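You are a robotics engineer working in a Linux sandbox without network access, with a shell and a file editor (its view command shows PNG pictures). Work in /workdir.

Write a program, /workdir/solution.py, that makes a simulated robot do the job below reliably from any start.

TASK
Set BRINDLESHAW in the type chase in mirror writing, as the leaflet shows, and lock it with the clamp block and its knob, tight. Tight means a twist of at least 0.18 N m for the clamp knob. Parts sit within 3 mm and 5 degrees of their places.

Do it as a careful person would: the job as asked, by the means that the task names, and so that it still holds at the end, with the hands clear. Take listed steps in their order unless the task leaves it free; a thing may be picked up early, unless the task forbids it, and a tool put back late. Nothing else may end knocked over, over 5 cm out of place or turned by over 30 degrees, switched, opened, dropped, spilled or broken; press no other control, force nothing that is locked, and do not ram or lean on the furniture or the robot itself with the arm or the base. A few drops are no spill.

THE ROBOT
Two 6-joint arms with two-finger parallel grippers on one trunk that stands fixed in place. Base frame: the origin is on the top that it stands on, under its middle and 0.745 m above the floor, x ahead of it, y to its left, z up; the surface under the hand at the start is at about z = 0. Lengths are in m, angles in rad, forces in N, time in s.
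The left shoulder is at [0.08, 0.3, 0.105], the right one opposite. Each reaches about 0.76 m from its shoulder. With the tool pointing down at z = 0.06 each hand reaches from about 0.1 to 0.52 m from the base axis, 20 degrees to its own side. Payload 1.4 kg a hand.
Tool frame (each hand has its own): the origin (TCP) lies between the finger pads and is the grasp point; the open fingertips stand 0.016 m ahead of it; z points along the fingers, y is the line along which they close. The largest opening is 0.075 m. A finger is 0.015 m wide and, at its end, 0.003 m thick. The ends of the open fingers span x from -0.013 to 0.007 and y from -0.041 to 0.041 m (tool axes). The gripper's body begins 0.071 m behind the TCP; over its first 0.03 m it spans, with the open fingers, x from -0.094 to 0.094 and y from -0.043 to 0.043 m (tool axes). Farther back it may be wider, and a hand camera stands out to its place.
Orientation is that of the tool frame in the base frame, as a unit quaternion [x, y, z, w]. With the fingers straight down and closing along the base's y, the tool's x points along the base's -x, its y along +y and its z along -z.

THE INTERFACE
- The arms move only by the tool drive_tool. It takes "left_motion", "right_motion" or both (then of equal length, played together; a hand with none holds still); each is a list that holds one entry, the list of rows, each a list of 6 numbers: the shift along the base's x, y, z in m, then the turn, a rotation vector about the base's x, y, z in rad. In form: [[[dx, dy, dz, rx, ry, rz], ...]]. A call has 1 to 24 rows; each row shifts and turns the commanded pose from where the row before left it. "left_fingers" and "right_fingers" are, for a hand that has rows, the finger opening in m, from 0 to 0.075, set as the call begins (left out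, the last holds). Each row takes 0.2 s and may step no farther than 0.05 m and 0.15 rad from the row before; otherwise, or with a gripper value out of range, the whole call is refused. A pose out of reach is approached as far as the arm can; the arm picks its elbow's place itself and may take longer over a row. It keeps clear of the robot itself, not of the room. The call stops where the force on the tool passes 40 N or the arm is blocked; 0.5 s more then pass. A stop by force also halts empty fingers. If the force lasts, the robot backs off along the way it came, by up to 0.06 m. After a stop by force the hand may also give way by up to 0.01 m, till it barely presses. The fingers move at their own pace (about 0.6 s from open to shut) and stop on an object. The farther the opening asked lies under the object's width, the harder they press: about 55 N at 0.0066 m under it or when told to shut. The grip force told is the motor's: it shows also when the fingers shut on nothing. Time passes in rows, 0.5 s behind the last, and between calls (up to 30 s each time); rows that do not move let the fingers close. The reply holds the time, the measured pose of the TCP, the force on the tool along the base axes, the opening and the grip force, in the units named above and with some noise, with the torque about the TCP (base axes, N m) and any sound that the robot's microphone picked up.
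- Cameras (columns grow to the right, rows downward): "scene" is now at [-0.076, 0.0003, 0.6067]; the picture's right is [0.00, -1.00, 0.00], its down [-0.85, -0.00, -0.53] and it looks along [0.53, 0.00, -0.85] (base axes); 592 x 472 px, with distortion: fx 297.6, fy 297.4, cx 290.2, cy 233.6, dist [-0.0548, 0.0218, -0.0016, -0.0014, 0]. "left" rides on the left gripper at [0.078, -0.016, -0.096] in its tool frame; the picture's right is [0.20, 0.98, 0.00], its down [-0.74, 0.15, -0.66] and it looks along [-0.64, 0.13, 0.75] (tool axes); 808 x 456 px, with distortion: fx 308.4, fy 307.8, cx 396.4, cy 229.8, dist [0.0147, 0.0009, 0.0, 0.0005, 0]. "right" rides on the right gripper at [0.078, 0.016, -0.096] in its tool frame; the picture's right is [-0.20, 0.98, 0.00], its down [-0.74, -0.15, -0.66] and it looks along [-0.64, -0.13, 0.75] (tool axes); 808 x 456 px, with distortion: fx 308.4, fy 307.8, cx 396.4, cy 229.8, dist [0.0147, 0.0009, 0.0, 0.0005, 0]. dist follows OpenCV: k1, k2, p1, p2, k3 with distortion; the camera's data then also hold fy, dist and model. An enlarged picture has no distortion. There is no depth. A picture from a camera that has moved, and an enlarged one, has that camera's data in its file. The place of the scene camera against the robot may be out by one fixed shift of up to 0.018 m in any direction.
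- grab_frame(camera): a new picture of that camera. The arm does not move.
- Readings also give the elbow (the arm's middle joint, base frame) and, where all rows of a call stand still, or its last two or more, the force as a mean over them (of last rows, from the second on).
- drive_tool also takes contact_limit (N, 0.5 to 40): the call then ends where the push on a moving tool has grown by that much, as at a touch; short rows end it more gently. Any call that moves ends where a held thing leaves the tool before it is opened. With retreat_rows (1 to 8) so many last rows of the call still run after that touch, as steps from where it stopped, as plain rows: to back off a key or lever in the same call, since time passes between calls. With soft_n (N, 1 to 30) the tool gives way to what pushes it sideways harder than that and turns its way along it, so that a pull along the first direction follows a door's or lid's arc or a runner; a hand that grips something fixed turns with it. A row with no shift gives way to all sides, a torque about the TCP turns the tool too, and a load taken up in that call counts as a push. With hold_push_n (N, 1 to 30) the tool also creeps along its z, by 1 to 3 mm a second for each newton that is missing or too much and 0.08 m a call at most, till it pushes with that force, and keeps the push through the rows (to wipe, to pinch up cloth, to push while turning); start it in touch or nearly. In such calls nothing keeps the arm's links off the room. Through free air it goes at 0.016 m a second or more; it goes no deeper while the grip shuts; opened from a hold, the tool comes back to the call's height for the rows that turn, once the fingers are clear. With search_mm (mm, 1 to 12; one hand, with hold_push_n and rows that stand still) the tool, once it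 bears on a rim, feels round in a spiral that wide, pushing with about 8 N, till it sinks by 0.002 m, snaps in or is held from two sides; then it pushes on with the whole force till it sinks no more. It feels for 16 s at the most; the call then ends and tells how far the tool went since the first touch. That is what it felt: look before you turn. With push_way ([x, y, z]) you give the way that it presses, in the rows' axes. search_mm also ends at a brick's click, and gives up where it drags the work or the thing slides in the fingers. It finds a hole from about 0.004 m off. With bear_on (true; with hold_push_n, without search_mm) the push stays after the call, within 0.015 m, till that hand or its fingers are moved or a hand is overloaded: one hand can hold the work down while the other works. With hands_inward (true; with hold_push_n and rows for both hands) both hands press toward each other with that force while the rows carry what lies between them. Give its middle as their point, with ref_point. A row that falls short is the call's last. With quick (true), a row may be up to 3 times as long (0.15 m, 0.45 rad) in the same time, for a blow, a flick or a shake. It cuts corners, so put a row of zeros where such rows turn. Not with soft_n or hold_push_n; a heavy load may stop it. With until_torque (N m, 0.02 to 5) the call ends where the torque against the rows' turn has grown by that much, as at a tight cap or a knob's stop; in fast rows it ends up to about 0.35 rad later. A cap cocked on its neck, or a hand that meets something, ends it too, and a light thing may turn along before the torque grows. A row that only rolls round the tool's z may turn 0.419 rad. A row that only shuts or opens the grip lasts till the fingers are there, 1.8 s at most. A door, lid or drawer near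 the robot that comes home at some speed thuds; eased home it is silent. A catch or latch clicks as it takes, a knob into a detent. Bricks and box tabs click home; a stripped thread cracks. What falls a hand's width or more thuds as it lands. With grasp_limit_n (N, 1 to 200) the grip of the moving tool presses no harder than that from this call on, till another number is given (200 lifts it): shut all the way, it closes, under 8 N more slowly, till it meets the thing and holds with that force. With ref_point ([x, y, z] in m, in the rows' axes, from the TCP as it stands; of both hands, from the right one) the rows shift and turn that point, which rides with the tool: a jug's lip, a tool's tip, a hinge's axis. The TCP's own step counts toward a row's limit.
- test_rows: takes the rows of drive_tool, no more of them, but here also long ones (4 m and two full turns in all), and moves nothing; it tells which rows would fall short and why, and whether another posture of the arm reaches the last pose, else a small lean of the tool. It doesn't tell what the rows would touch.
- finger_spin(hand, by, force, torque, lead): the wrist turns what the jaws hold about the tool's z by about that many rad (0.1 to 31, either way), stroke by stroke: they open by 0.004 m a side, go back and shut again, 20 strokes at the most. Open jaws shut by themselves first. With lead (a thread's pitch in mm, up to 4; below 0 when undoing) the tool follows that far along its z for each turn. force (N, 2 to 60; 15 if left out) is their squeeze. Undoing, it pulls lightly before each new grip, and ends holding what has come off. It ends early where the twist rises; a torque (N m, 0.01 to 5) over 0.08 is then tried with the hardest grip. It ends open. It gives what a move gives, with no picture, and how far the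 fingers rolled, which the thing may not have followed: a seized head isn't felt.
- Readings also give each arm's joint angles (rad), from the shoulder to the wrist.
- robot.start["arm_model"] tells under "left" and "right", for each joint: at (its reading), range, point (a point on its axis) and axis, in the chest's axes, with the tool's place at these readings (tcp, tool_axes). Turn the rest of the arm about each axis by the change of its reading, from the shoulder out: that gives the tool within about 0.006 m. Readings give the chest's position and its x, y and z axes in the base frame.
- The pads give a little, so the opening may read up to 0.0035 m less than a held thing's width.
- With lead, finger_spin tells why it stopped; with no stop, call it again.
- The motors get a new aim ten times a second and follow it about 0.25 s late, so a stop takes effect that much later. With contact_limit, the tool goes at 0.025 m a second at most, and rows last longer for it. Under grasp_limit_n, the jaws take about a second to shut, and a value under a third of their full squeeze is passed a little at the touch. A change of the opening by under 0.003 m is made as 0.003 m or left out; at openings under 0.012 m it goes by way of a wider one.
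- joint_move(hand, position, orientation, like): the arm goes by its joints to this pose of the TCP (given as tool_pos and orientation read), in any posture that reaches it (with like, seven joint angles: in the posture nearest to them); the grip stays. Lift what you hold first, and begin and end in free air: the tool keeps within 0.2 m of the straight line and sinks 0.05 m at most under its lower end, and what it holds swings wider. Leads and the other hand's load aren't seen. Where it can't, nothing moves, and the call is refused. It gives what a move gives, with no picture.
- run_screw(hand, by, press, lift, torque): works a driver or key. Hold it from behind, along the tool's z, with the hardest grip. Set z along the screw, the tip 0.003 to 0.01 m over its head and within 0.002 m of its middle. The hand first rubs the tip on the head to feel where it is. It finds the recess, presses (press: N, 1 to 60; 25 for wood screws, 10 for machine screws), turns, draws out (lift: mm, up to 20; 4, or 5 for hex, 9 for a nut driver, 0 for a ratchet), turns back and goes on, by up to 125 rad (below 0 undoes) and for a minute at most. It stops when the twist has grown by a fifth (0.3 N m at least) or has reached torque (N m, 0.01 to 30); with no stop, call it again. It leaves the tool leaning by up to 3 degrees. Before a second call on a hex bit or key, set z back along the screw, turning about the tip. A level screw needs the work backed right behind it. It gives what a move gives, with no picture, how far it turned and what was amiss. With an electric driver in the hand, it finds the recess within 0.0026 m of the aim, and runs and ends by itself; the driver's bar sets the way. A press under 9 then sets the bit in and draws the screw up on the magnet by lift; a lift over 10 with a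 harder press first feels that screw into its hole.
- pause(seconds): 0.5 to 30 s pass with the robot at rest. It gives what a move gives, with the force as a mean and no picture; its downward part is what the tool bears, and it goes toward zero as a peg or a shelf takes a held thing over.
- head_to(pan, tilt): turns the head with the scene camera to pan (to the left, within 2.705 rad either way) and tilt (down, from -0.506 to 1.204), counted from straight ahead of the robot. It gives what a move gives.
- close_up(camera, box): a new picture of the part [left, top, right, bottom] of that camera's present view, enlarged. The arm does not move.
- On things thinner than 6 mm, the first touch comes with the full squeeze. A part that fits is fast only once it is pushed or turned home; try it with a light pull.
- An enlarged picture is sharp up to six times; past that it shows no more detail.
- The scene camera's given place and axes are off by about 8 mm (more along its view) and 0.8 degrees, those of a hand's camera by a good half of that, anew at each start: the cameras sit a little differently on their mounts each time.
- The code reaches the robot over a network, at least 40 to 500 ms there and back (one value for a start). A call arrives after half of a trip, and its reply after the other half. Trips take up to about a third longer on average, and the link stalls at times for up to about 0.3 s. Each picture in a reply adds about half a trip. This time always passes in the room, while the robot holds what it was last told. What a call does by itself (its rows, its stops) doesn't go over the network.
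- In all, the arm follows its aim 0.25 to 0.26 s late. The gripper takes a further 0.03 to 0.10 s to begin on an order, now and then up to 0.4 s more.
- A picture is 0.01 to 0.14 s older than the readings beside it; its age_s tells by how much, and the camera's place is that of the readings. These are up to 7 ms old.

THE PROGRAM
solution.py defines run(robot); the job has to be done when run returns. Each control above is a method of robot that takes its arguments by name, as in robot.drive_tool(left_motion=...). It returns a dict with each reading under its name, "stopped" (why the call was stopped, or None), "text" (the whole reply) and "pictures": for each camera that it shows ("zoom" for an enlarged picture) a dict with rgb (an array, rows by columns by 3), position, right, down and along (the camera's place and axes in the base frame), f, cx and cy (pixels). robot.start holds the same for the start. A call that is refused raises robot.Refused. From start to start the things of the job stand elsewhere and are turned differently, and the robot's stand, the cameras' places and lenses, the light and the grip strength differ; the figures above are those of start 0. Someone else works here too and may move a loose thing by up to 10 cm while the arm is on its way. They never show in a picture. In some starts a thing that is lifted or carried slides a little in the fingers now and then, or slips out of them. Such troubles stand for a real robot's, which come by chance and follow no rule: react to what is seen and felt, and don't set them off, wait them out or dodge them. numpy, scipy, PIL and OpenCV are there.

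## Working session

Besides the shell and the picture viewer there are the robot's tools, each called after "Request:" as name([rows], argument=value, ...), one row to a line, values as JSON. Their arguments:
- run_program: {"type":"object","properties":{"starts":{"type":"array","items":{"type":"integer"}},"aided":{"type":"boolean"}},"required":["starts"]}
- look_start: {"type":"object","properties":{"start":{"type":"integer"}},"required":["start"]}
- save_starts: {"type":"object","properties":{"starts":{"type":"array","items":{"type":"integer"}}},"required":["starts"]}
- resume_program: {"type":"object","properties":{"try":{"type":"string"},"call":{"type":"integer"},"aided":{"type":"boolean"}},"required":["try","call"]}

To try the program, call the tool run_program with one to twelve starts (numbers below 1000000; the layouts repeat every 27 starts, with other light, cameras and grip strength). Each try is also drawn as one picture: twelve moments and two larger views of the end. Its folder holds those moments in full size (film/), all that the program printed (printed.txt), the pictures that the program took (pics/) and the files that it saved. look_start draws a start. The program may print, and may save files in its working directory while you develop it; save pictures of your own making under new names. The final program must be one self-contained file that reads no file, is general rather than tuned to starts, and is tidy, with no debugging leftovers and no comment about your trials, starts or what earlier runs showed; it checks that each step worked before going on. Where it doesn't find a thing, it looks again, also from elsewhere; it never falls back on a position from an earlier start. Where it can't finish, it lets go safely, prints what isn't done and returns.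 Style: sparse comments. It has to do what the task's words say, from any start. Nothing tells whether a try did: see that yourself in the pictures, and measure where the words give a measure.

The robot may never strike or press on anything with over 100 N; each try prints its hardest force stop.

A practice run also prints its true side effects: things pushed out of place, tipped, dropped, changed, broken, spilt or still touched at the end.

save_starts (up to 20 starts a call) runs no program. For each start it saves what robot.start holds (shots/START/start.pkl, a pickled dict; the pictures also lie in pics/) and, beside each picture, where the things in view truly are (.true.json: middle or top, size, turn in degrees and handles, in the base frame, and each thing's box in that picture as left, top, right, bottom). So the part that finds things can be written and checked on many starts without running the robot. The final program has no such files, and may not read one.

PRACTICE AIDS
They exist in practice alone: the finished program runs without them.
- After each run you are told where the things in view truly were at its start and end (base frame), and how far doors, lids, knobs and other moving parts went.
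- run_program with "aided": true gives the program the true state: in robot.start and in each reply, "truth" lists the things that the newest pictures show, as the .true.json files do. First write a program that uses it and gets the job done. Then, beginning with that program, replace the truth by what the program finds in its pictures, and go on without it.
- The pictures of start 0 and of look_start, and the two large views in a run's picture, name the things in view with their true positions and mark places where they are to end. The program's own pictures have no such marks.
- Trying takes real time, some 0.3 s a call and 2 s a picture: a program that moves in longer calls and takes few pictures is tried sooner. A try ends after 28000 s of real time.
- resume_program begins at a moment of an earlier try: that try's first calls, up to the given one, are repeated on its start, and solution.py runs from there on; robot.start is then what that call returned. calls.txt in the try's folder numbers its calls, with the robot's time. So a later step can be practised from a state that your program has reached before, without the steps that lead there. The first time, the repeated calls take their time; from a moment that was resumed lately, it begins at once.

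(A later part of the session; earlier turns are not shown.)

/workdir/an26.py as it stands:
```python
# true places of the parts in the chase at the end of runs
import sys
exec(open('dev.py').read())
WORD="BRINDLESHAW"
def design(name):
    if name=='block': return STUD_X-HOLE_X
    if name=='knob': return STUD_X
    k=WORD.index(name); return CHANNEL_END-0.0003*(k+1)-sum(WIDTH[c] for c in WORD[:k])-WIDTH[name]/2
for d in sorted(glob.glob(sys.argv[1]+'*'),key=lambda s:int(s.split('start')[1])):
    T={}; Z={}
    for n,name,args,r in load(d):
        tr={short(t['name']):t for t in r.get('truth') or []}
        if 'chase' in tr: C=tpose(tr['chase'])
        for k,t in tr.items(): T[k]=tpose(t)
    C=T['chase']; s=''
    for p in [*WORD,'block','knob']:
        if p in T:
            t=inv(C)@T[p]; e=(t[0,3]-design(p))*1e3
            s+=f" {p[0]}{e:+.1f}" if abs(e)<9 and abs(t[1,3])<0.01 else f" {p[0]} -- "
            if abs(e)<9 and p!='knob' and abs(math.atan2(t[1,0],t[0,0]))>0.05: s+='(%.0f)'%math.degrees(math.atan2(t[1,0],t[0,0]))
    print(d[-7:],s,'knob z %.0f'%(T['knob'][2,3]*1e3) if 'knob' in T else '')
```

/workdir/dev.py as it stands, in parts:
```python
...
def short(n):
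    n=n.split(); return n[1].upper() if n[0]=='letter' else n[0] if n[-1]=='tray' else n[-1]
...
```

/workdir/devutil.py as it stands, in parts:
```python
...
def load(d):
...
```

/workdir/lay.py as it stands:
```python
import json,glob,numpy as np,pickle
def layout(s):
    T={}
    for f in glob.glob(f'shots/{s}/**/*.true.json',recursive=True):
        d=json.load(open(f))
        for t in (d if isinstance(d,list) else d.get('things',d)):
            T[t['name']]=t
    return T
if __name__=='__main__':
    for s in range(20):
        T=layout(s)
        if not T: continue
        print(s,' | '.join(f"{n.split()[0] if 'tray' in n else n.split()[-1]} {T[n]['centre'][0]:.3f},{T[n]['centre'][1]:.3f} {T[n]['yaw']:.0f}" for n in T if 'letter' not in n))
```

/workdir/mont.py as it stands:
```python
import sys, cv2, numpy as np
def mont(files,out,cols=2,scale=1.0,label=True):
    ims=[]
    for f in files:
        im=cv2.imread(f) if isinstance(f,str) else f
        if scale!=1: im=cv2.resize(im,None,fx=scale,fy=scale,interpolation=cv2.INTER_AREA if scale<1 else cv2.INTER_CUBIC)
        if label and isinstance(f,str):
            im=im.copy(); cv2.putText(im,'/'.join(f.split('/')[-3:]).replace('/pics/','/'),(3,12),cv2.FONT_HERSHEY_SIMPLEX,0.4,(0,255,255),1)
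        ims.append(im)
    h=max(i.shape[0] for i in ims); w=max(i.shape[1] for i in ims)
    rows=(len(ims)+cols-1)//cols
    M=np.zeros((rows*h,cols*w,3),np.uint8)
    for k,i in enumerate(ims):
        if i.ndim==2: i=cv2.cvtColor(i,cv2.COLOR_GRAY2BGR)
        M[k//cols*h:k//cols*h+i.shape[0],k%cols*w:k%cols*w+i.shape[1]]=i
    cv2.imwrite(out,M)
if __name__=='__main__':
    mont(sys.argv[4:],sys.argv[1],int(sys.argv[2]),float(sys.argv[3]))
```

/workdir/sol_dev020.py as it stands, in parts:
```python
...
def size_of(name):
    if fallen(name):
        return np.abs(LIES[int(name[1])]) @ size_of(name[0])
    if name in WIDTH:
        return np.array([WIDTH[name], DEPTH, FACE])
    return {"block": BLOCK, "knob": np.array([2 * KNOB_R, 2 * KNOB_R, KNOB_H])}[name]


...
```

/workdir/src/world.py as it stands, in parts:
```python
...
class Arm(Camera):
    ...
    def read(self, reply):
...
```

```bash
cd /workdir && ls runs | tail -8 && python3 an26.py runs/024_ | tail; for s in 9 14 19 0 3 7; do echo "== $s"; grep "TROUBLE\|FALLEN\|ASKEW\|WRONG\|DROPPING" runs/024_start$s/notes.txt | cut -c1-150 | head -48; done
```

```text
023_start2
023_start9
024_start0
024_start14
024_start19
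024_start3
024_start7
024_start9
_start0  B-0.8 R+0.3 I+0.2 N+0.8 D+0.2 L+0.9 E+0.5 S+1.2 H+1.6 A+1.6 W+1.8 b+1.0 k --  knob z -2
_start3  B-0.3 R+0.2 I-0.3 N+0.2 D+1.1 L+1.0 E+1.2 S+1.3 H+1.2 A+2.0 W+2.1 b+0.4 k+0.2 knob z 33
_start7  B-0.2 R-0.0 I+0.1 N+0.1 D+0.7 L+0.9 E+1.0 S+1.8(180) H+1.6 A+2.0 W+1.2 b+0.6 k+0.3 knob z 33
_start9  B-0.3 R+0.1 I+0.4 N+0.4 D+0.2 L+0.5 E+0.8 S+1.8 H+1.7 A+2.2 W+1.8 b+1.4 k+1.5 knob z 39
start14  B-0.3 R+0.4 I+0.1 N+0.4(-180) D+1.4 L+1.2 E+1.8 S+2.2(-180) H+2.5 A+2.3 W+1.9 b+0.5 k+1.0 knob z 33
start19  B-0.2 R-0.1 I+0.2 N+0.4 D+0.5 L+0.5 E+1.0 S+1.6 H+1.5 A+1.6 W+1.2 b+0.6 k+1.5 knob z 33
== 9
73 DROPPING B [ 25.5 -16.5   0.0]
76 TROUBLE test drop
211 DROPPING N [-35.1  -5.5   0.0]
214 TROUBLE test drop
258 DROPPING D [-34.5  24.1   0.0]
261 TROUBLE test drop
327 DROPPING L [-24.4  -7.6   0.0]
330 TROUBLE test drop
336 FALLEN right L0 [27, 10] 0.91 65 [ 284.0 -532.0    6.0] [  0.8   1.1 -72.1]
338 FALLEN right L0 [26, 9] 0.89 59 [ 283.1 -533.3    4.4] [ -2.9   0.6 -73.1]
356 FALLEN right L0 [29, 13] 0.94 59 [ 340.7 -221.7    0.1] [ -1.9   0.7 -90.2]
358 FALLEN right L0 [27, 7] 0.94 55 [ 341.9 -222.2    3.3] [  1.4   3.1 -90.3]
368 TROUBLE stopped in row 6 (right hand): the held thing left the tool; the commanded pose is now the measured one
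377 FALLEN right L0 [29, 13] 0.92 68 [ 331.1 -245.3   -2.4] [ -1.2  -3.3 -99.5]
381 FALLEN right L0 [33, 10] 0.85 87 [ 332.0 -239.2    1.5] [  1.2   0.2 -99.8]
407 TROUBLE L is not where it was
423 FALLEN scene L4 [7, 21] 0.9 53 [ 338.2 -236.8   -1.3] [ 0.3  1.0 -1.7]
425 TROUBLE L lies another way up
473 TROUBLE E cannot be set from here
525 DROPPING S [ 35.3 -25.6   0.0]
528 TROUBLE test drop
1389 TROUBLE the knob does not get tight
1404 TROUBLE the knob does not get tight
1418 TROUBLE the knob does not get tight
1426 TROUBLE the knob does not get tight
1434 TROUBLE the knob does not get tight
1442 TROUBLE the knob does not get tight
1451 TROUBLE the knob does not get tight
1464 TROUBLE the knob does not get tight
1476 TROUBLE the knob does not get tight
1486 TROUBLE the knob does not get tight
== 14
185 TROUBLE B is not where it was
259 DROPPING I [39.7 28.2  0.0]
262 TROUBLE test drop
268 FALLEN right I0 [27, 5] 0.82 84 [167.8  96.3   4.6] [  0.4  -0.6 -77.2]
273 FALLEN left I0 [28, 6] 0.83 74 [169.7  95.5   5.7] [  0.6  -0.5 -77.3]
293 FALLEN left I0 [34, 6] 0.97 66 [ 80.8 142.6   4.2] [   3.2    0.3 -179.7]
295 FALLEN left I0 [26, 5] 0.93 54 [ 80.6 142.6   5.5] [   4.5   -2.4 -179.6]
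304 TROUBLE left hand out of reach, approached as far as the arm can
314 FALLEN right I0 [40, -9] 0.86 103 [ 79.1 139.7   3.6] [   1.2    0.5 -179.9]
374 DROPPING N [-37.9 -17.6   0.0]
377 TROUBLE test drop
383 FALLEN right N0 [33, 19] 0.91 79 [ 264.8 -399.6    3.3] [ 0.8  2.2 90.1]
385 FALLEN right N0 [32, 15] 0.77 106 [ 267.8 -401.2    2.4] [-0.1 -0.7 90.0]
408 FALLEN right N0 [34, 10] 0.79 105 [279.9 -40.1  -0.9] [ 0.5 -0.8 60.2]
413 FALLEN left N0 [23, 9] 0.89 53 [276.8 -43.0   3.1] [-0.8  6.4 60.3]
413 TROUBLE N0 lies elsewhere
419 FALLEN left N0 [42, 11] 0.86 110 [283.8 -39.8   1.5] [-0.7 -0.9 60.1]
439    truth N [  7.7  -2.7   0.1 180.0] WRONG
444    truth N [  7.0  -2.6   0.0 179.8] WRONG
447    truth N [  7.1  -2.7  -0.0 179.8] WRONG
483    truth N [   4.5    4.8    0.6 -179.3] WRONG
529 DROPPING L [-19.3  20.8   0.0]
532 TROUBLE test drop
594 TROUBLE E cannot be set from here
647 DROPPING S [ 16.9 -36.2   0.0]
650 TROUBLE test drop
656 FALLEN right S0 [5, 14, 25, 14] 0.94 68 [ 298.7 -321.7    7.5] [ 16.3 -14.8  80.3]
656 ASKEW S0 2053 [ 16.3 -14.8  80.3] [ 298.7 -321.7    7.5]
658 FALLEN right S0 [13, 3, 22, 7] 0.78 86 [ 297.6 -320.5    8.3] [ 21.6 -16.1  80.4]
658 ASKEW S0 1793 [ 21.7 -16.1  80.4] [ 297.6 -320.5    8.3]
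680 TROUBLE S is not where it was
688 FALLEN right S0 [33, 6] 0.89 86 [ 172.0 -165.1    1.5] [  2.6   0.0 118.2]
692 FALLEN right S0 [45, 14] 0.87 114 [ 176.4 -169.4   -0.6] [ -1.7   0.1 118.8]
710 FALLEN right S0 [33, 10] 0.8 100 [ 181.2 -178.9   -0.2] [  0.9   0.0 -60.6]
712 FALLEN right S0 [45, 8] 0.85 122 [ 179.9 -181.3    0.2] [ -1.0   0.7 -60.6]
733    truth S [   2.4    4.1    0.1 -178.1] WRONG
735    truth S [   2.0    5.0    0.1 -178.4] WRONG
738    truth S [   1.6    5.4    0.1 -178.4] WRONG
764    truth S [   5.3    5.0    0.5 -179.8] WRONG
816 DROPPING A [30.4  1.5  0.0]
819 TROUBLE test drop
923 TROUBLE right hand out of reach, approached as far as the arm can
== 19
107 DROPPING R [-22.9 -13.6   0.0]
110 TROUBLE test drop
221 DROPPING D [-46.4  -8.9   0.0]
224 TROUBLE test drop
361 DROPPING S [-32.8  -1.3   0.0]
364 TROUBLE test drop
371 FALLEN right S4 [-1, 5, 3, 14] 0.84 57 [ 294.6 -469.2    4.3] [-33.7   6.4 163.1]
371 ASKEW S4 2314 [-33.8   6.4 163.1] [ 294.6 -469.2    4.3]
373 FALLEN right S3 [0, 14, -1, 26] 0.85 90 [ 297.0 -470.9    7.3] [ -2.9 -23.4 -13.8]
373 ASKEW S3 2875 [ -2.9 -23.4 -13.8] [ 297.0 -470.9    7.3]
373 TROUBLE S lies another way up
377 FALLEN right S3 [0, 7, -5, 19] 0.85 61 [ 294.1 -467.9   12.3] [ -4.2 -31.4 -13.0]
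377 ASKEW S3 2115 [ -4.5 -31.4 -13.0] [ 294.1 -468.0   12.3]
438 DROPPING H [39.2  9.6  0.0]
441 TROUBLE test drop
447 FALLEN right H0 [34, 6] 0.82 104 [358.6  21.5   0.8] [ -0.0  -0.3 -90.2]
452 FALLEN left H0 [39, 10] 0.87 98 [357.2  18.0  -0.3] [ -1.2   0.6 -90.3]
472 FALLEN left H0 [37, 8] 0.92 81 [ 198.4 -139.5    2.7] [  1.2   1.1 179.8]
477 FALLEN right H0 [34, 13] 0.81 54 [ 197.7 -132.7    3.4] [ -5.9  -2.2 178.7]
561 DROPPING A [32.7 16.0  0.0]
564 TROUBLE test drop
684 TROUBLE block cannot be set from here
== 0
284 DROPPING L [-32.8   5.1   0.0]
287 TROUBLE test drop
293 FALLEN right L2 [31, 4] 0.9 78 [ 257.0 -255.9    2.0] [-0.2 -0.8 78.9]
295 FALLEN right L2 [35, 11] 0.89 79 [ 256.9 -256.3    3.8] [-1.0 -0.6 79.0]
312 FALLEN right L2 [36, 14] 0.92 79 [300.1  20.2   0.3] [-0.3 -0.8 60.1]
316 FALLEN left L2 [25, 7] 0.91 54 [299.4  22.1   0.2] [ 4.6 -3.3 59.9]
390 DROPPING E [30.7  0.1  0.0]
393 TROUBLE test drop
399 FALLEN left E0 [29, 10] 0.91 71 [380.6 336.8   3.6] [ -1.3  -1.2 -89.3]
401 FALLEN left E0 [34, 9] 0.85 90 [383.3 337.4   2.6] [  0.6   0.3 -89.1]
416 FALLEN left E0 [34, 12] 0.92 74 [280.9 100.7   2.2] [ -1.1  -0.1 -59.5]
421 FALLEN right E0 [25, 13] 0.92 66 [277.1  99.1  -4.9] [ -1.5  -1.9 -59.3]
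491 DROPPING S [26.1 -7.9  0.0]
494 TROUBLE test drop
500 FALLEN right S2 [26, 8] 0.86 72 [ 280.2 -143.9    2.2] [-0.7  0.1 78.5]
502 FALLEN right S2 [37, 5] 0.84 101 [ 281.3 -148.4    2.1] [-1.3  0.5 78.1]
523 FALLEN right S2 [35, 8] 0.89 83 [300.9  39.3   0.3] [-0.5 -0.4 59.1]
528 FALLEN left S2 [47, 11] 0.91 107 [300.2  38.9   0.2] [-0.4  0.5 59.3]
536 TROUBLE left hand out of reach, approached as far as the arm can
539 TROUBLE left hand out of reach, approached as far as the arm can
597 DROPPING H [-34.0 -31.3   0.0]
600 TROUBLE test drop
681 DROPPING W [ 19.1 -36.3   0.0]
684 TROUBLE test drop
691 FALLEN left W2 [37, 35] 0.91 89 [326.2 264.7   1.8] [  1.7  -0.0 124.3]
693 FALLEN left W2 [50, 32] 0.88 122 [327.7 261.2   3.7] [  0.0  -1.3 124.2]
712 FALLEN left W2 [46, 30] 0.85 122 [217.7 282.3   1.5] [-0.1  0.3 90.1]
715 FALLEN left W2 [31, 26] 0.91 68 [215.6 283.4   1.6] [ 1.7 -1.5 90.0]
865 TROUBLE knob is not where it was
1045 TROUBLE not found: knob
1226 TROUBLE not found: knob
1406 TROUBLE not found: knob
== 3
156 DROPPING I [ 15.0 -26.9   0.0]
159 TROUBLE test drop
209 DROPPING N [38.1 23.5  0.0]
212 TROUBLE test drop
218 FALLEN right N0 [36, 10] 0.87 97 [ 237.7 -270.9    3.5] [ -1.4   0.3 -79.9]
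220 FALLEN right N0 [33, 11] 0.87 81 [ 241.1 -268.7    4.6] [ -0.3   0.2 -79.9]
235 FALLEN right N0 [37, 17] 0.85 98 [180.4  78.6   4.9] [ 2.8  1.0 59.9]
239 FALLEN left N0 [32, 15] 0.92 69 [179.7  74.1   1.1] [ 0.8 -2.4 60.1]
302 DROPPING D [37.1 -3.7  0.0]
305 TROUBLE test drop
311 FALLEN right D0 [29, 15] 0.88 88 [ 311.4 -261.6    1.5] [ -1.3  -0.7 -75.3]
313 FALLEN right D0 [34, 14] 0.83 94 [ 315.1 -259.2    3.2] [  1.5  -1.8 -75.1]
336 FALLEN right D0 [31, 17] 0.95 63 [180.2  78.1   6.2] [ 0.1  0.4 60.0]
340 FALLEN left D0 [26, 9] 0.94 53 [181.4  76.5   2.0] [-1.9  3.2 60.8]
464 DROPPING E [-26.6 -22.8   0.0]
467 TROUBLE test drop
517 DROPPING S [27.6  9.2  0.0]
520 TROUBLE test drop
526 FALLEN right S2 [33, 1] 0.86 94 [ 253.9 -210.5    3.5] [  -2.7   -0.0 -153.5]
529 FALLEN right S2 [39, 6] 0.86 100 [ 258.7 -207.6    5.0] [  -0.1    0.2 -154.1]
545 FALLEN right S2 [38, 7] 0.85 100 [319.8 -59.1   0.3] [   0.2   -0.3 -150.0]
550 FALLEN left S2 [28, 8] 0.95 55 [318.4 -60.7   4.2] [   2.4    0.4 -149.3]
570 TROUBLE S is not where it was
577 FALLEN left S0 [29, 11] 0.9 71 [269.1 -79.1   1.4] [ -0.7  -1.6 -59.7]
582 FALLEN right S0 [46, 6] 0.89 109 [266.1 -72.0   1.5] [  0.5   0.9 -61.0]
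== 7
125 DROPPING R [41.0  0.0  0.0]
128 TROUBLE test drop
134 FALLEN left R0 [29, -1] 0.91 71 [281.9 420.8   3.9] [  0.2  -0.0 -70.6]
137 FALLEN left R0 [40, 8] 0.85 106 [281.3 425.1   4.7] [ -0.0   0.8 -70.5]
155 FALLEN left R0 [35, 12] 0.85 92 [160.4 138.9   2.7] [  0.7   0.6 179.5]
159 FALLEN left R0 [27, 8] 0.94 55 [157.7 139.7   4.9] [ -4.2  -0.2 179.2]
160 TROUBLE left hand out of reach, approached as far as the arm can
167 FALLEN left R0 [45, 23] 0.84 122 [155.4 136.6   0.5] [  2.4   3.4 179.4]
235 DROPPING I [  2.1 -45.1   0.0]
238 TROUBLE test drop
374 DROPPING L [-27.3   5.2   0.0]
377 TROUBLE test drop
471 DROPPING S [31.5 -8.5  0.0]
474 TROUBLE test drop
480 FALLEN left S1 [-17, -17, 11, 26] 0.83 95 [206.6  16.4  10.6] [  2.7 -22.8 -18.7]
480 ASKEW S1 2841 [  2.7 -22.8 -18.7] [206.6  16.4  10.6]
485 FALLEN right S1 [1, 11, 2, 17] 0.82 60 [208.9  15.9   6.5] [  3.7 -23.9 -18.8]
501    truth S [  -0.9   -1.1   -0.1 -179.4] WRONG
505    truth S [  -1.0   -0.5   -0.1 -179.6] WRONG
508    truth S [  -0.7   -0.4   -0.1 -179.7] WRONG
510    truth S [  -0.7   -0.4   -0.1 -179.7] WRONG
534    truth S [ -0.4   0.8   0.6 179.8] WRONG
610 DROPPING W [-37.2 -14.3   0.0]
613 TROUBLE test drop
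619 FALLEN left W3 [39, 41] 0.89 106 [239.8 443.3   3.4] [ 0.2  1.2 42.8]
621 FALLEN left W3 [32, 36] 0.9 81 [241.6 443.1   3.8] [ 1.1  0.2 42.6]
639 FALLEN left W3 [30, 35] 0.89 82 [320.0 257.3   0.6] [ 0.9  0.9 90.3]
641 FALLEN left W3 [18, 20] 0.83 50 [320.2 260.5   3.3] [ 2.8  0.4 89.9]
808 TROUBLE the block does not go over the stud
```

```bash
cd /workdir && grep -n "knob down" runs/024_start*/notes.txt | cut -c1-200; awk '$1>=850' runs/024_start9/notes.txt | grep -v "settle\|truth\|final" | grep -A75 "direct knob" | head -110 | cut -c1-200
```

```text
runs/024_start14/notes.txt:1082:952 knob down [-0.4 -1.0 -2.8] [(163.0, [0.188, -0.101, 0.02]), (-149.0, [0.28, -0.13, 0.048])]
runs/024_start19/notes.txt:950:750 knob down [-0.7  0.5 -1.6] [(-129.0, [0.237, -0.241, 0.02]), (139.0, [0.297, -0.166, 0.048])]
runs/024_start3/notes.txt:1100:856 knob down [ 0.8  0.7 -1.9] [(34.0, [0.226, -0.002, 0.02]), (8.0, [0.145, -0.056, 0.048])]
runs/024_start7/notes.txt:1157:888 knob down [-0.9  0.1 -2.1] [(-82.0, [0.243, 0.211, 0.02]), (-73.0, [0.229, 0.307, 0.048])]
runs/024_start9/notes.txt:1074:822 knob down [-2.9  1.3  0.7] [(-91.0, [0.42, -0.113, 0.02]), (27.0, [0.423, -0.014, 0.05])]
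runs/024_start9/notes.txt:1088:833 knob down [-0.3  0.2 -1.6] [(-91.0, [0.42, -0.113, 0.02]), (27.0, [0.422, -0.016, 0.048])]
runs/024_start9/notes.txt:1142:874 knob down [-0.8 -0.2 -1.8] [(-91.0, [0.42, -0.113, 0.02]), (24.0, [0.422, -0.017, 0.048])]
runs/024_start9/notes.txt:1160:889 knob down [-0.5 -0.3 -1.6] [(-90.0, [0.419, -0.114, 0.02]), (22.0, [0.42, -0.018, 0.048])]
```

```bash
cd /workdir && awk '$1>=850 && $1<=900' runs/024_start0/notes.txt | cut -c1-160 | head -50; python3 - <<'E'
exec(open('dev.py').read())
last={}
for n,name,args,r in load('runs/024_start0'):
    for t in r.get('truth') or []:
        k=short(t['name'])
        if k in ('knob','C','right'):
            if k not in last or np.abs(np.subtract(t['centre'],last[k])).max()>0.003: print(n,name,k,t['centre'],t['yaw'],t.get('tilt'))
            last[k]=t['centre']
E
```

```text
851 held block 1 0.84 93 [-0.0 -0.1 -2.4 -0.1  0.4  0.0]
851 follow chase 0.85 0.95 183 [-0.6  0.3  0.2  0.0  0.3  0.0]
851    truth chase [-4.2 -7.9  0.5  0.1] 
851 IN CHASE [ 2.1 -0.2 30.9] [2.2 6.0 1.4]
853 block down [-81.7  -0.4  13.6]
859 follow chase 0.91 0.85 270 [ 0.4  1.2 -0.7 -0.2  0.3 -0.2]
859    truth chase [-4.1 -7.9  0.5  0.1] 
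859 follow block 0.91 0.8 66 [ 0.6  0.2  1.6 -0.2  1.1  0.1]
859    truth block [-3.8 -9.3  0.8  0.3] 
859 SET block [ 1.2 -0.1 -0.1  0.3  0.3  0.2]
859 direct knob left 1.52 [ 3.0 -0.8 -0.0]
859 route right 0 33 0.021
861 route left 0 31 0.025
864 follow knob 0.05 0.04 82 [-0.8 -4.2  1.1 -0.6  0.3  0.2]
865 TROUBLE knob is not where it was
881 route left 0 31 0.025
890 verify scene knob 0.34 0.32 162 [-3.8  2.0 -0.3  0.0 -0.1 -1.9]
894 verify scene knob 0.24 0.23 162 [-5.0 -2.8  1.7  0.0 -0.1 -1.8]
895 verify scene knob 0.23 0.24 160 [ 4.0  0.2  1.2  0.0  0.2 -0.0]
0 start knob [0.241, -0.074, 0.009] 82.0 0
20 drive_tool C [0.252, -0.315, 0.016] -101.0 0
20 drive_tool right [0.24, -0.236, 0.006] -101.0 0
512 drive_tool right [0.239, -0.24, 0.006] -102.0 0
512 drive_tool C [0.25, -0.318, 0.016] -102.0 0
513 drive_tool right [0.242, -0.236, 0.028] -102.0 11
513 drive_tool C [0.254, -0.315, 0.024] -102.0 11
515 drive_tool right [0.254, -0.108, 0.02] -115.0 11
515 drive_tool C [0.252, -0.192, 0.022] -116.0 11
```

```bash
cd /workdir && awk '$1>=500 && $1<=523' runs/024_start0/notes.txt | cut -c1-190 | grep -v verify; ls runs/024_start0/fit_05[012]*; python3 mont.py v/a.png 3 0.6 $(ls runs/024_start0/fit_05{02,05,07,09,11,14,17,18}*_0.jpg 2>/dev/null | grep "_S" | head -6)
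```

```text
500 FALLEN right S2 [26, 8] 0.86 72 [ 280.2 -143.9    2.2] [-0.7  0.1 78.5]
500 NEW S2
500    truth S2 [ 280.6 -142.5   11.0] [-0.2 -0.0 78.7] ([0.286, -0.146, 0.011], 90, -61.0, [0.004, 0.018])
500 relay S2 right 0.3 [2.2 2.2 0.0] 0.13 [300.0  40.0]
500 route right 0 22 0.025
502 FALLEN right S2 [37, 5] 0.84 101 [ 281.3 -148.4    2.1] [-1.3  0.5 78.1]
502    truth S2 [ 280.5 -144.5   10.9] [-0.4  0.0 78.3] ([0.286, -0.146, 0.011], 90, -61.0, [0.004, 0.018])
503 settle [ 0.2 -0.8 -0.8] [-1.2  0.5 -2.1  2.8 -3.9 -3.3]
504 settle [ 1.0 -0.3 -0.5] [ 4.5 -3.9  2.4  1.1  4.2  3.5]
505 follow S2 0.86 0.82 97 [ 0.3  0.9 -0.9 -0.1  0.0  0.3]
505    truth S2 [ 280.0 -144.3   10.8] [-0.3 -0.0 78.4] ([0.286, -0.146, 0.011], 90, -61.0, [0.004, 0.018])
506 settle [ 0.1 -1.1 -0.9] [ 1.0 -2.7 -0.2 -0.4 -3.8  1.3]
507 settle [0.8 0.1 0.3] [-0.2  0.5  1.9  0.7 -1.8 -1.9]
508 follow S2 0.86 0.82 97 [-0.5 -0.2 -0.5 -0.1  0.3  0.1]
508    truth S2 [ 280.1 -144.2   10.8] [-0.4 -0.0 78.4] ([0.286, -0.146, 0.011], 90, -61.0, [0.004, 0.018])
509 settle [-0.0  0.1  0.9] [ 0.9  1.5  2.4 -3.3  2.7  0.8]
510 follow S2 0.86 0.83 97 [ 0.1 -0.1 -0.3 -0.2  0.0 -0.0]
510    truth S2 [ 280.0 -144.2   10.8] [-0.4 -0.0 78.4] ([0.286, -0.146, 0.011], 90, -61.0, [0.004, 0.018])
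511 at grasp [-0.4 -0.7  0.1 -0.1  0.0  0.0]
512 gripped 0.0271 55.4
514 held S2 1 0.63 92 [ 0.9  0.5 -0.5  0.3  0.2  1.5]
514 held S2 3 0.64 91 [ 0.9  1.2  0.8 -0.2  0.1  1.3]
514 held S2 6 0.66 91 [ 0.9  1.2  0.7 -0.2  0.1  1.4]
514 route right 0 10 0.025
517 held S2 1 0.41 50 [-0.8  1.2  0.6  3.2  1.8 -0.5]
517 held S2 3 0.94 59 [-1.4  0.2 -7.5  1.2  1.9 -1.0]
523 FALLEN right S2 [35, 8] 0.89 83 [300.9  39.3   0.3] [-0.5 -0.4 59.1]
523    truth S2 [300.1  39.6   7.1] [-0.1 -0.1 59.1] ([0.308, 0.038, 0.007], 90, 57.0, [0.0, 0.014])
523 direct S2 left 0.31 [ 3.0 -0.0 -1.0]
523 route right 0 26 0.025
runs/024_start0/fit_0500_L_0.jpg
runs/024_start0/fit_0500_S2_0.jpg
runs/024_start0/fit_0502_I_0.jpg
runs/024_start0/fit_0502_L_0.jpg
runs/024_start0/fit_0502_S2_0.jpg
runs/024_start0/fit_0502_T_0.jpg
runs/024_start0/fit_0505_S2_0.jpg
runs/024_start0/fit_0508_S2_0.jpg
runs/024_start0/fit_0510_S2_0.jpg
runs/024_start0/fit_0514_S2_0.jpg
runs/024_start0/fit_0517_S2_0.jpg
runs/024_start0/fit_0523_S2_0.jpg
runs/024_start0/fit_0528_S2_0.jpg
```

```bash
cd /workdir && awk '$1>=815 && $1<=935' runs/024_start9/notes.txt | grep -v "settle\|truth" | cut -c1-200 | head -90
```

```text
816 held knob 1 0.68 63 [-0.3 -0.0  0.1 -0.2  0.2 -0.2]
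816 follow chase 0.89 0.95 149 [-0.6 -0.3  0.1  0.1  0.3 -0.1]
816 IN CHASE [ 1.0 -0.1  9.5] [3.7 2.3 0.9]
821 held knob 1 0.69 63 [ 0.0 -0.0 -0.0  0.0 -0.0 -0.0]
821 follow chase 0.9 0.94 148 [-0.5 -0.3 -0.4  0.1  0.2  0.1]
821 IN CHASE [ 0.5 -0.5  8.4] [4.4 2.5 0.0]
822 knob down [-2.9  1.3  0.7] [(-91.0, [0.42, -0.113, 0.02]), (27.0, [0.423, -0.014, 0.05])]
827 held knob 1 0.7 64 [ 0.2  0.1  0.0  0.2  0.1 -2.8]
827 follow chase 0.9 0.92 152 [-0.3 -0.3  0.2  0.1  0.3  0.0]
827 IN CHASE [ 0.6  0.3 10.4] [5.4 3.6 0.5]
832 held knob 1 0.69 63 [-0.1 -0.0  0.0 -0.2  0.0 -0.1]
832 follow chase 0.89 0.94 152 [-0.5 -0.0 -0.3  0.2  0.2  0.0]
832 IN CHASE [0.4 0.4 9.0] [4.5 1.2 0.7]
833 knob down [-0.3  0.2 -1.6] [(-91.0, [0.42, -0.113, 0.02]), (27.0, [0.422, -0.016, 0.048])]
837 held knob 1 0.57 64 [ 0.2  0.1 -0.1  0.3  0.3  0.1]
837 follow chase 0.82 0.62 412 [ 0.1 -1.4  2.7 -0.1 -0.2  0.2]
837 IN CHASE [1.1 3.4 2.9] [-1.8 -1.6 -1.9]
843 held knob 1 0.7 63 [-0.1 -0.2 -0.1 -0.7 -0.0 -1.5]
843 follow chase 0.89 0.93 153 [-0.6  0.0 -0.6  0.0  0.3 -0.2]
843 IN CHASE [-1.4  0.1  5.2] [ 5.9  3.2 -0.5]
848 held knob 1 0.69 63 [-0.0 -0.1  0.0 -0.3 -0.0  0.0]
848 follow chase 0.89 0.94 153 [ 0.1  0.2 -0.1  0.1  0.2 -0.0]
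848 IN CHASE [-1.1 -0.0  5.5] [ 5.0  2.7 -3.2]
853 held knob 1 0.7 63 [-0.1 -0.0  0.1 -0.3  0.1 -0.6]
853 follow chase 0.87 0.95 154 [ 0.7  0.5 -0.3  0.0  0.2 -0.2]
853 IN CHASE [-0.8  0.1  5.6] [ 4.1  3.3 -4.3]
858 held knob 1 0.69 64 [ 0.0 -0.1 -0.0 -0.4  0.1 -0.5]
858 follow chase 0.88 0.96 153 [ 0.5  0.3  0.3 -0.0  0.2 -0.3]
858 IN CHASE [-1.0  0.3  5.6] [ 3.4  4.1 -5.6]
863 held knob 1 0.72 62 [-0.0  0.1 -0.0 -0.0  0.4 -0.8]
863 follow chase 0.89 0.96 154 [-0.1 -0.3 -0.1 -0.1  0.2 -0.0]
863 IN CHASE [-1.1 -0.0  5.6] [ 1.8  0.9 -5.7]
868 held knob 1 0.68 64 [ 0.0 -0.1 -0.1 -0.4  0.4 -0.6]
868 follow chase 0.89 0.94 153 [ 0.0  0.1  0.2  0.0  0.2 -0.2]
868 IN CHASE [-1.1  0.1  5.6] [ 4.5  3.4 -5.1]
873 held knob 1 0.68 62 [-0.1  0.1 -0.1  0.2  0.3 -0.1]
873 follow chase 0.87 0.88 149 [ 0.7 -0.9  0.3 -0.2  0.1 -0.0]
873 IN CHASE [-1.0 -0.0  5.7] [ 4.8  3.9 -7.8]
874 knob down [-0.8 -0.2 -1.8] [(-91.0, [0.42, -0.113, 0.02]), (24.0, [0.422, -0.017, 0.048])]
878 held knob 1 0.62 64 [ 0.3  0.3 -0.0  0.8 -0.7  2.0]
878 follow chase 0.82 0.62 409 [ 1.8 -0.8  3.1  0.0 -0.2  0.1]
878 IN CHASE [1.1 3.7 3.2] [ 0.6  0.9 -8.4]
884 held knob 1 0.69 64 [ 0.0 -0.3 -0.6 -0.9 -0.1  0.4]
884 follow chase 0.88 0.92 153 [ 1.2 -0.4 -0.4  0.1  0.1  0.3]
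884 IN CHASE [-0.7 -0.4  5.6] [  5.1   3.2 -10.0]
888 held knob 1 0.71 64 [ 0.1  0.1  0.0  0.3 -0.4 -0.7]
888 follow chase 0.88 0.95 153 [ 1.1 -0.6  0.1 -0.4  0.4  0.2]
888 IN CHASE [-0.6 -0.1  5.9] [  5.3   4.1 -10.1]
889 knob down [-0.5 -0.3 -1.6] [(-90.0, [0.419, -0.114, 0.02]), (22.0, [0.42, -0.018, 0.048])]
893 held knob 1 0.67 63 [ 0.1  0.1 -0.1  0.2  0.1 -0.8]
893 follow chase 0.83 0.67 412 [ 2.0 -1.4  2.1 -0.1 -0.3  0.6]
893 IN CHASE [1.4 1.8 4.0] [  2.1   3.6 -10.3]
896 SET knob [ 1.7  1.6  5.9 -0.0 -0.6 70.8]
896 route right 0 26 0.025
899 follow knob 0.95 0.93 81 [-3.7  1.1 -3.1  0.1  0.0  0.6]
902 follow knob 0.97 0.96 81 [-2.3  1.6 -0.4  0.1  0.1  0.2]
905 follow knob 0.96 0.95 81 [-0.3  0.3 -0.2  0.1 -0.1 -0.0]
908 follow knob 0.95 0.94 81 [-0.7  0.2 -0.1  0.0 -0.1  0.0]
909 at grasp [ -4.2   1.9 -19.0   1.1  -0.8  -0.5]
911 stroke 0 False 1.7 [0.9 0.2 0.5] 0.06 [(-90.0, [0.418, -0.114, 0.02]), (-79.0, [0.418, -0.018, 0.048])]
914 follow knob 0.91 0.91 81 [-0.2 -0.3  0.1 -0.2  0.1  0.1]
914 knob [431.1 -17.5  36.3] miss [ -5.4   2.4 -20.8   1.1  -0.7  -0.3]
917 stroke 1 False 3.5 [-2.8 -3.1 -1.4] 0.05 [(-90.0, [0.418, -0.114, 0.02]), (-79.0, [0.418, -0.018, 0.048])]
919 knob [431.1 -17.5  36.1] miss [ -5.2   2.1 -21.6   1.3  -1.0  -0.3]
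922 stroke 2 False 5.2 [-0.5 -0.2 -0.8] 0.06 [(-90.0, [0.418, -0.114, 0.02]), (-79.0, [0.418, -0.018, 0.048])]
924 knob [431.1 -17.5  35.8] miss [ -5.1   2.1 -21.3   1.1  -0.9  -0.4]
927 stroke 3 False 7.0 [-3.9 -3.2 -0.7] 0.06 [(-90.0, [0.418, -0.114, 0.02]), (-79.0, [0.418, -0.018, 0.048])]
929 knob [431.1 -17.5  35.5] miss [ -5.4   3.5 -20.4   1.1  -0.9  -0.4]
932 stroke 4 False 8.8 [-2.0 -0.9 -0.3] 0.06 [(-90.0, [0.418, -0.114, 0.02]), (-79.0, [0.418, -0.018, 0.048])]
935 follow knob 0.91 0.89 81 [-0.1 -0.0  0.9 -0.0  0.1  0.1]
935 knob [431.2 -17.5  35.5] miss [ -4.8   3.1 -21.0   1.2  -0.9  -0.4]
```

View /workdir/v/a.png

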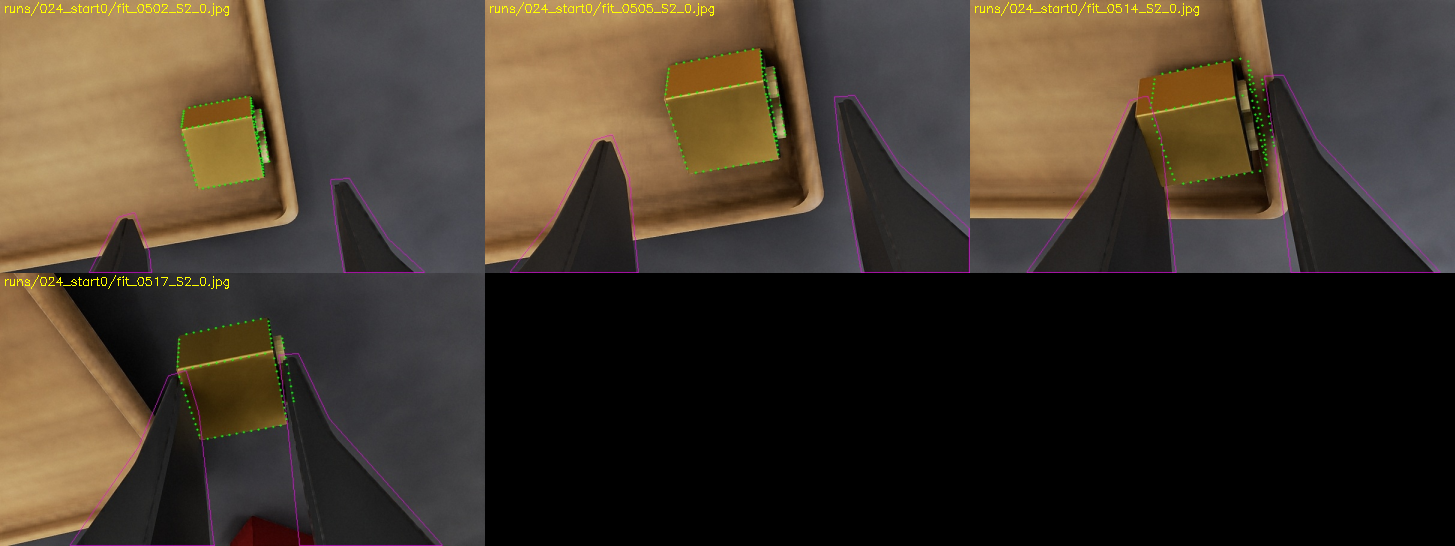

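```bash
cd /workdir && grep -h "at grasp" runs/02[034]_*/notes.txt | tr -d '[]' | awk '{print $4,$5,$6}' | python3 -c "
import sys,numpy as np
a=np.loadtxt(sys.stdin); print(len(a)); print(np.percentile(np.abs(a),[50,90,97,99],axis=0)); print(a[np.abs(a).max(1)>3].round(1).tolist())"; python3 - <<'E'
import glob,re
exec(open('offline.py').read())
from collections import defaultdict
D=defaultdict(list)
for f in glob.glob('runs/02[034]_*/notes.txt'):
    cur=None
    for l in open(f):
        p=l.split()
        if len(p)>2 and p[1] in('direct','relay'): cur=p[2]
        if len(p)>2 and p[1]=='gripped': D[cur].append(float(p[2])*1e3)
for k in sorted(D): print(k, np.round(size_of(k)[:2]*1e3,1), np.round(np.percentile(D[k],[0,50,100]),1) if len(D[k])>4 else np.round(D[k],1))
E
grep -h -i "tray" shots/0/pics/000_scene.true.json | head -3; python3 -c "
import json
for t in json.load(open('/workdir/shots/0/pics/000_scene.true.json')):
    if 'tray' in str(t): print(t)" 2>&1 | cut -c1-400
```

```text
331
[[ 0.5   0.4   0.5 ]
 [ 1.2   1.1   1.7 ]
 [ 1.91  1.3   3.24]
 [ 4.27  1.47 14.41]]
[[-2.4, -0.9, -3.6], [-0.4, -0.0, -4.7], [-4.2, 1.9, -19.0], [-4.7, 0.8, -22.4], [-5.3, -0.9, -15.0], [-3.8, -1.2, -14.8], [-4.6, -0.8, -13.5], [-1.4, 0.1, -12.6], [-4.3, 0.4, -12.9], [-3.4, -0.6, -9.4], [-0.6, -0.5, -3.2]]
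A [17.5 21. ] [16.9 20.2 20.3]
B [13.7 21. ] [19.7 20.  20.2]
D [15.3 21. ] [14.6 20.1 20.2]
D0 [23.6 21. ] [20.4 20. ]
E [13.2 21. ] [12.5 20.  20.2]
E0 [23.6 21. ] [20. 20.]
H [15. 21.] [14.3 20.  20.2]
H0 [23.6 21. ] [19.9 20.2]
I [ 9.6 21. ] [19.6 19.8 20. ]
I0 [23.6 21. ] [19.8 19.8]
L [12.7 21. ] [11.9 19.9 20.1]
L0 [23.6 21. ] [20.1 20.1 19.7]
L2 [23.6 21. ] [20. 20.]
N [15.8 21. ] [15.  20.1 20.2]
N0 [23.6 21. ] [22.4 20.1 20.  20.4]
R [14.4 21. ] [13.8 20.1 20.2]
R0 [23.6 21. ] [20. 20.]
S [14.2 21. ] [13.4 20.  20.2]
S0 [23.6 21. ] [20.1 19.9 19.9 20. ]
S1 [23.6 14.2] [13.4]
S2 [23.6 21. ] [20.  20.  27.1 19.8]
S3 [23.6 14.2] [13.4]
W [21. 21.] [20.1 20.2 20.4]
W2 [23.6 21. ] [20.2 20.2]
W3 [23.6 21. ] [20.2 20.5]
block [60. 21.] [20.  20.2 20.4]
knob [29. 29.] [25.9 27.6 27.9]
{"time_s": 0.0, "things": [{"name": "type chase", "centre": [0.193, 0.12, 0.02], "size": [0.249, 0.07, 0.04], "yaw": -75.0, "tilt": 0, "foot_top_z": [0.0, 0.04], "box": [179, 249, 297, 306]}, {"name": "letter b type", "centre": [0.209, -0.255, 0.016], "size": [0.014, 0.021, 0.023], "yaw": -101.0, "tilt": 0, "foot_top_z": [0.004, 0.027], "box": [402, 260, 411, 273]}, {"name": "letter r type", "centre": [0.389, 0.195, 0.016], "size": [0.014, 0.021, 0.023], "yaw": -91.0, "tilt": 0, "foot_top_z": [0.004, 0.027], "box": [211, 198, 219, 210]}, {"name": "letter i type", "centre": [0.336, 0.271, 0.016], "size": [0.01, 0.021, 0.023], "yaw": -91.0, "tilt": 0, "foot_top_z": [0.004, 0.027], "box": [178, 216, 185, 228]}, {"name": "letter n type", "centre": [0.219, -0.206, 0.016], "size": [0.016, 0.021, 0.023], "yaw": -101.0, "tilt": 0, "foot_top_z": [0.004, 0.027], "box": [379, 256, 389, 270]}, {"name": "letter d type", "centre": [0.272, -0.217, 0.016], "size": [0.015, 0.021, 0.023], "yaw": -101.0, "tilt":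 0, "foot_top_z": [0.004, 0.027], "box": [380, 236, 390, 249]}, {"name": "letter l type", "centre": [0.262, -0.266, 0.016], "size": [0.013, 0.021, 0.023], "yaw": -101.0, "tilt": 0, "foot_top_z": [0.004, 0.027], "box": [402, 240, 411, 252]}, {"name": "letter e type", "centre": [0.391, 0.345, 0.016], "size": [0.013, 0.021, 0.023], "yaw": -91.0, "tilt": 0, "foot_top_z": [0.004, 0.027], "box": [152, 198, 162, 210]}, {"name": "letter s type", "centre": [0.282, -0.168, 0.016], "size": [0.014, 0.021, 0.023], "yaw": -101.0, "tilt": 0, "foot_top_z": [0.004, 0.027], "box": [359, 233, 368, 246]}, {"name": "letter h type", "centre": [0.39, 0.245, 0.016], "size": [0.015, 0.021, 0.023], "yaw": -91.0, "tilt": 0, "foot_top_z": [0.004, 0.027], "box": [190, 198, 200, 210]}, {"name": "letter a type", "centre": [0.337, 0.321, 0.016], "size": [0.018, 0.021, 0.023], "yaw": -91.0, "tilt": 0, "foot_top_z": [0.004, 0.027], "box": [155, 216, 167, 228]}, {"name": "letter w type", "centre": [0.336, 0.221, 0.016], "size": [0.021, 0.021, 0.023], "yaw": -91.0, "tilt": 0, "foot_top_z": [0.004, 0.027], "box": [196, 215, 208, 228]}, {"name": "clamp block", "centre": [0.419, -0.031, 0.011], "size": [0.06, 0.021, 0.021], "yaw": 20.0, "tilt": 0, "foot_top_z": [0.0, 0.021], "box": [295, 184, 312, 208]}, {"name": "clamp knob", "centre": [0.241, -0.074, 0.009], "size": [0.029, 0.029, 0.018], "yaw": 82.0, "tilt": 0, "foot_top_z": [0.0, 0.018], "box": [319, 249, 332, 262]}, {"name": "letter t type", "centre": [0.391, 0.295, 0.016], "size": [0.015, 0.021, 0.023], "yaw": -91.0, "tilt": 0, "foot_top_z": [0.004, 0.027], "box": [171, 198, 181, 210]}, {"name": "left type tray", "centre": [0.363, 0.27, 0.006], "size": [0.23, 0.125, 0.011], "yaw": -91.0, "tilt": 0, "foot_top_z": [0.0, 0.011], "box": [133, 194, 232, 237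]}]}
```

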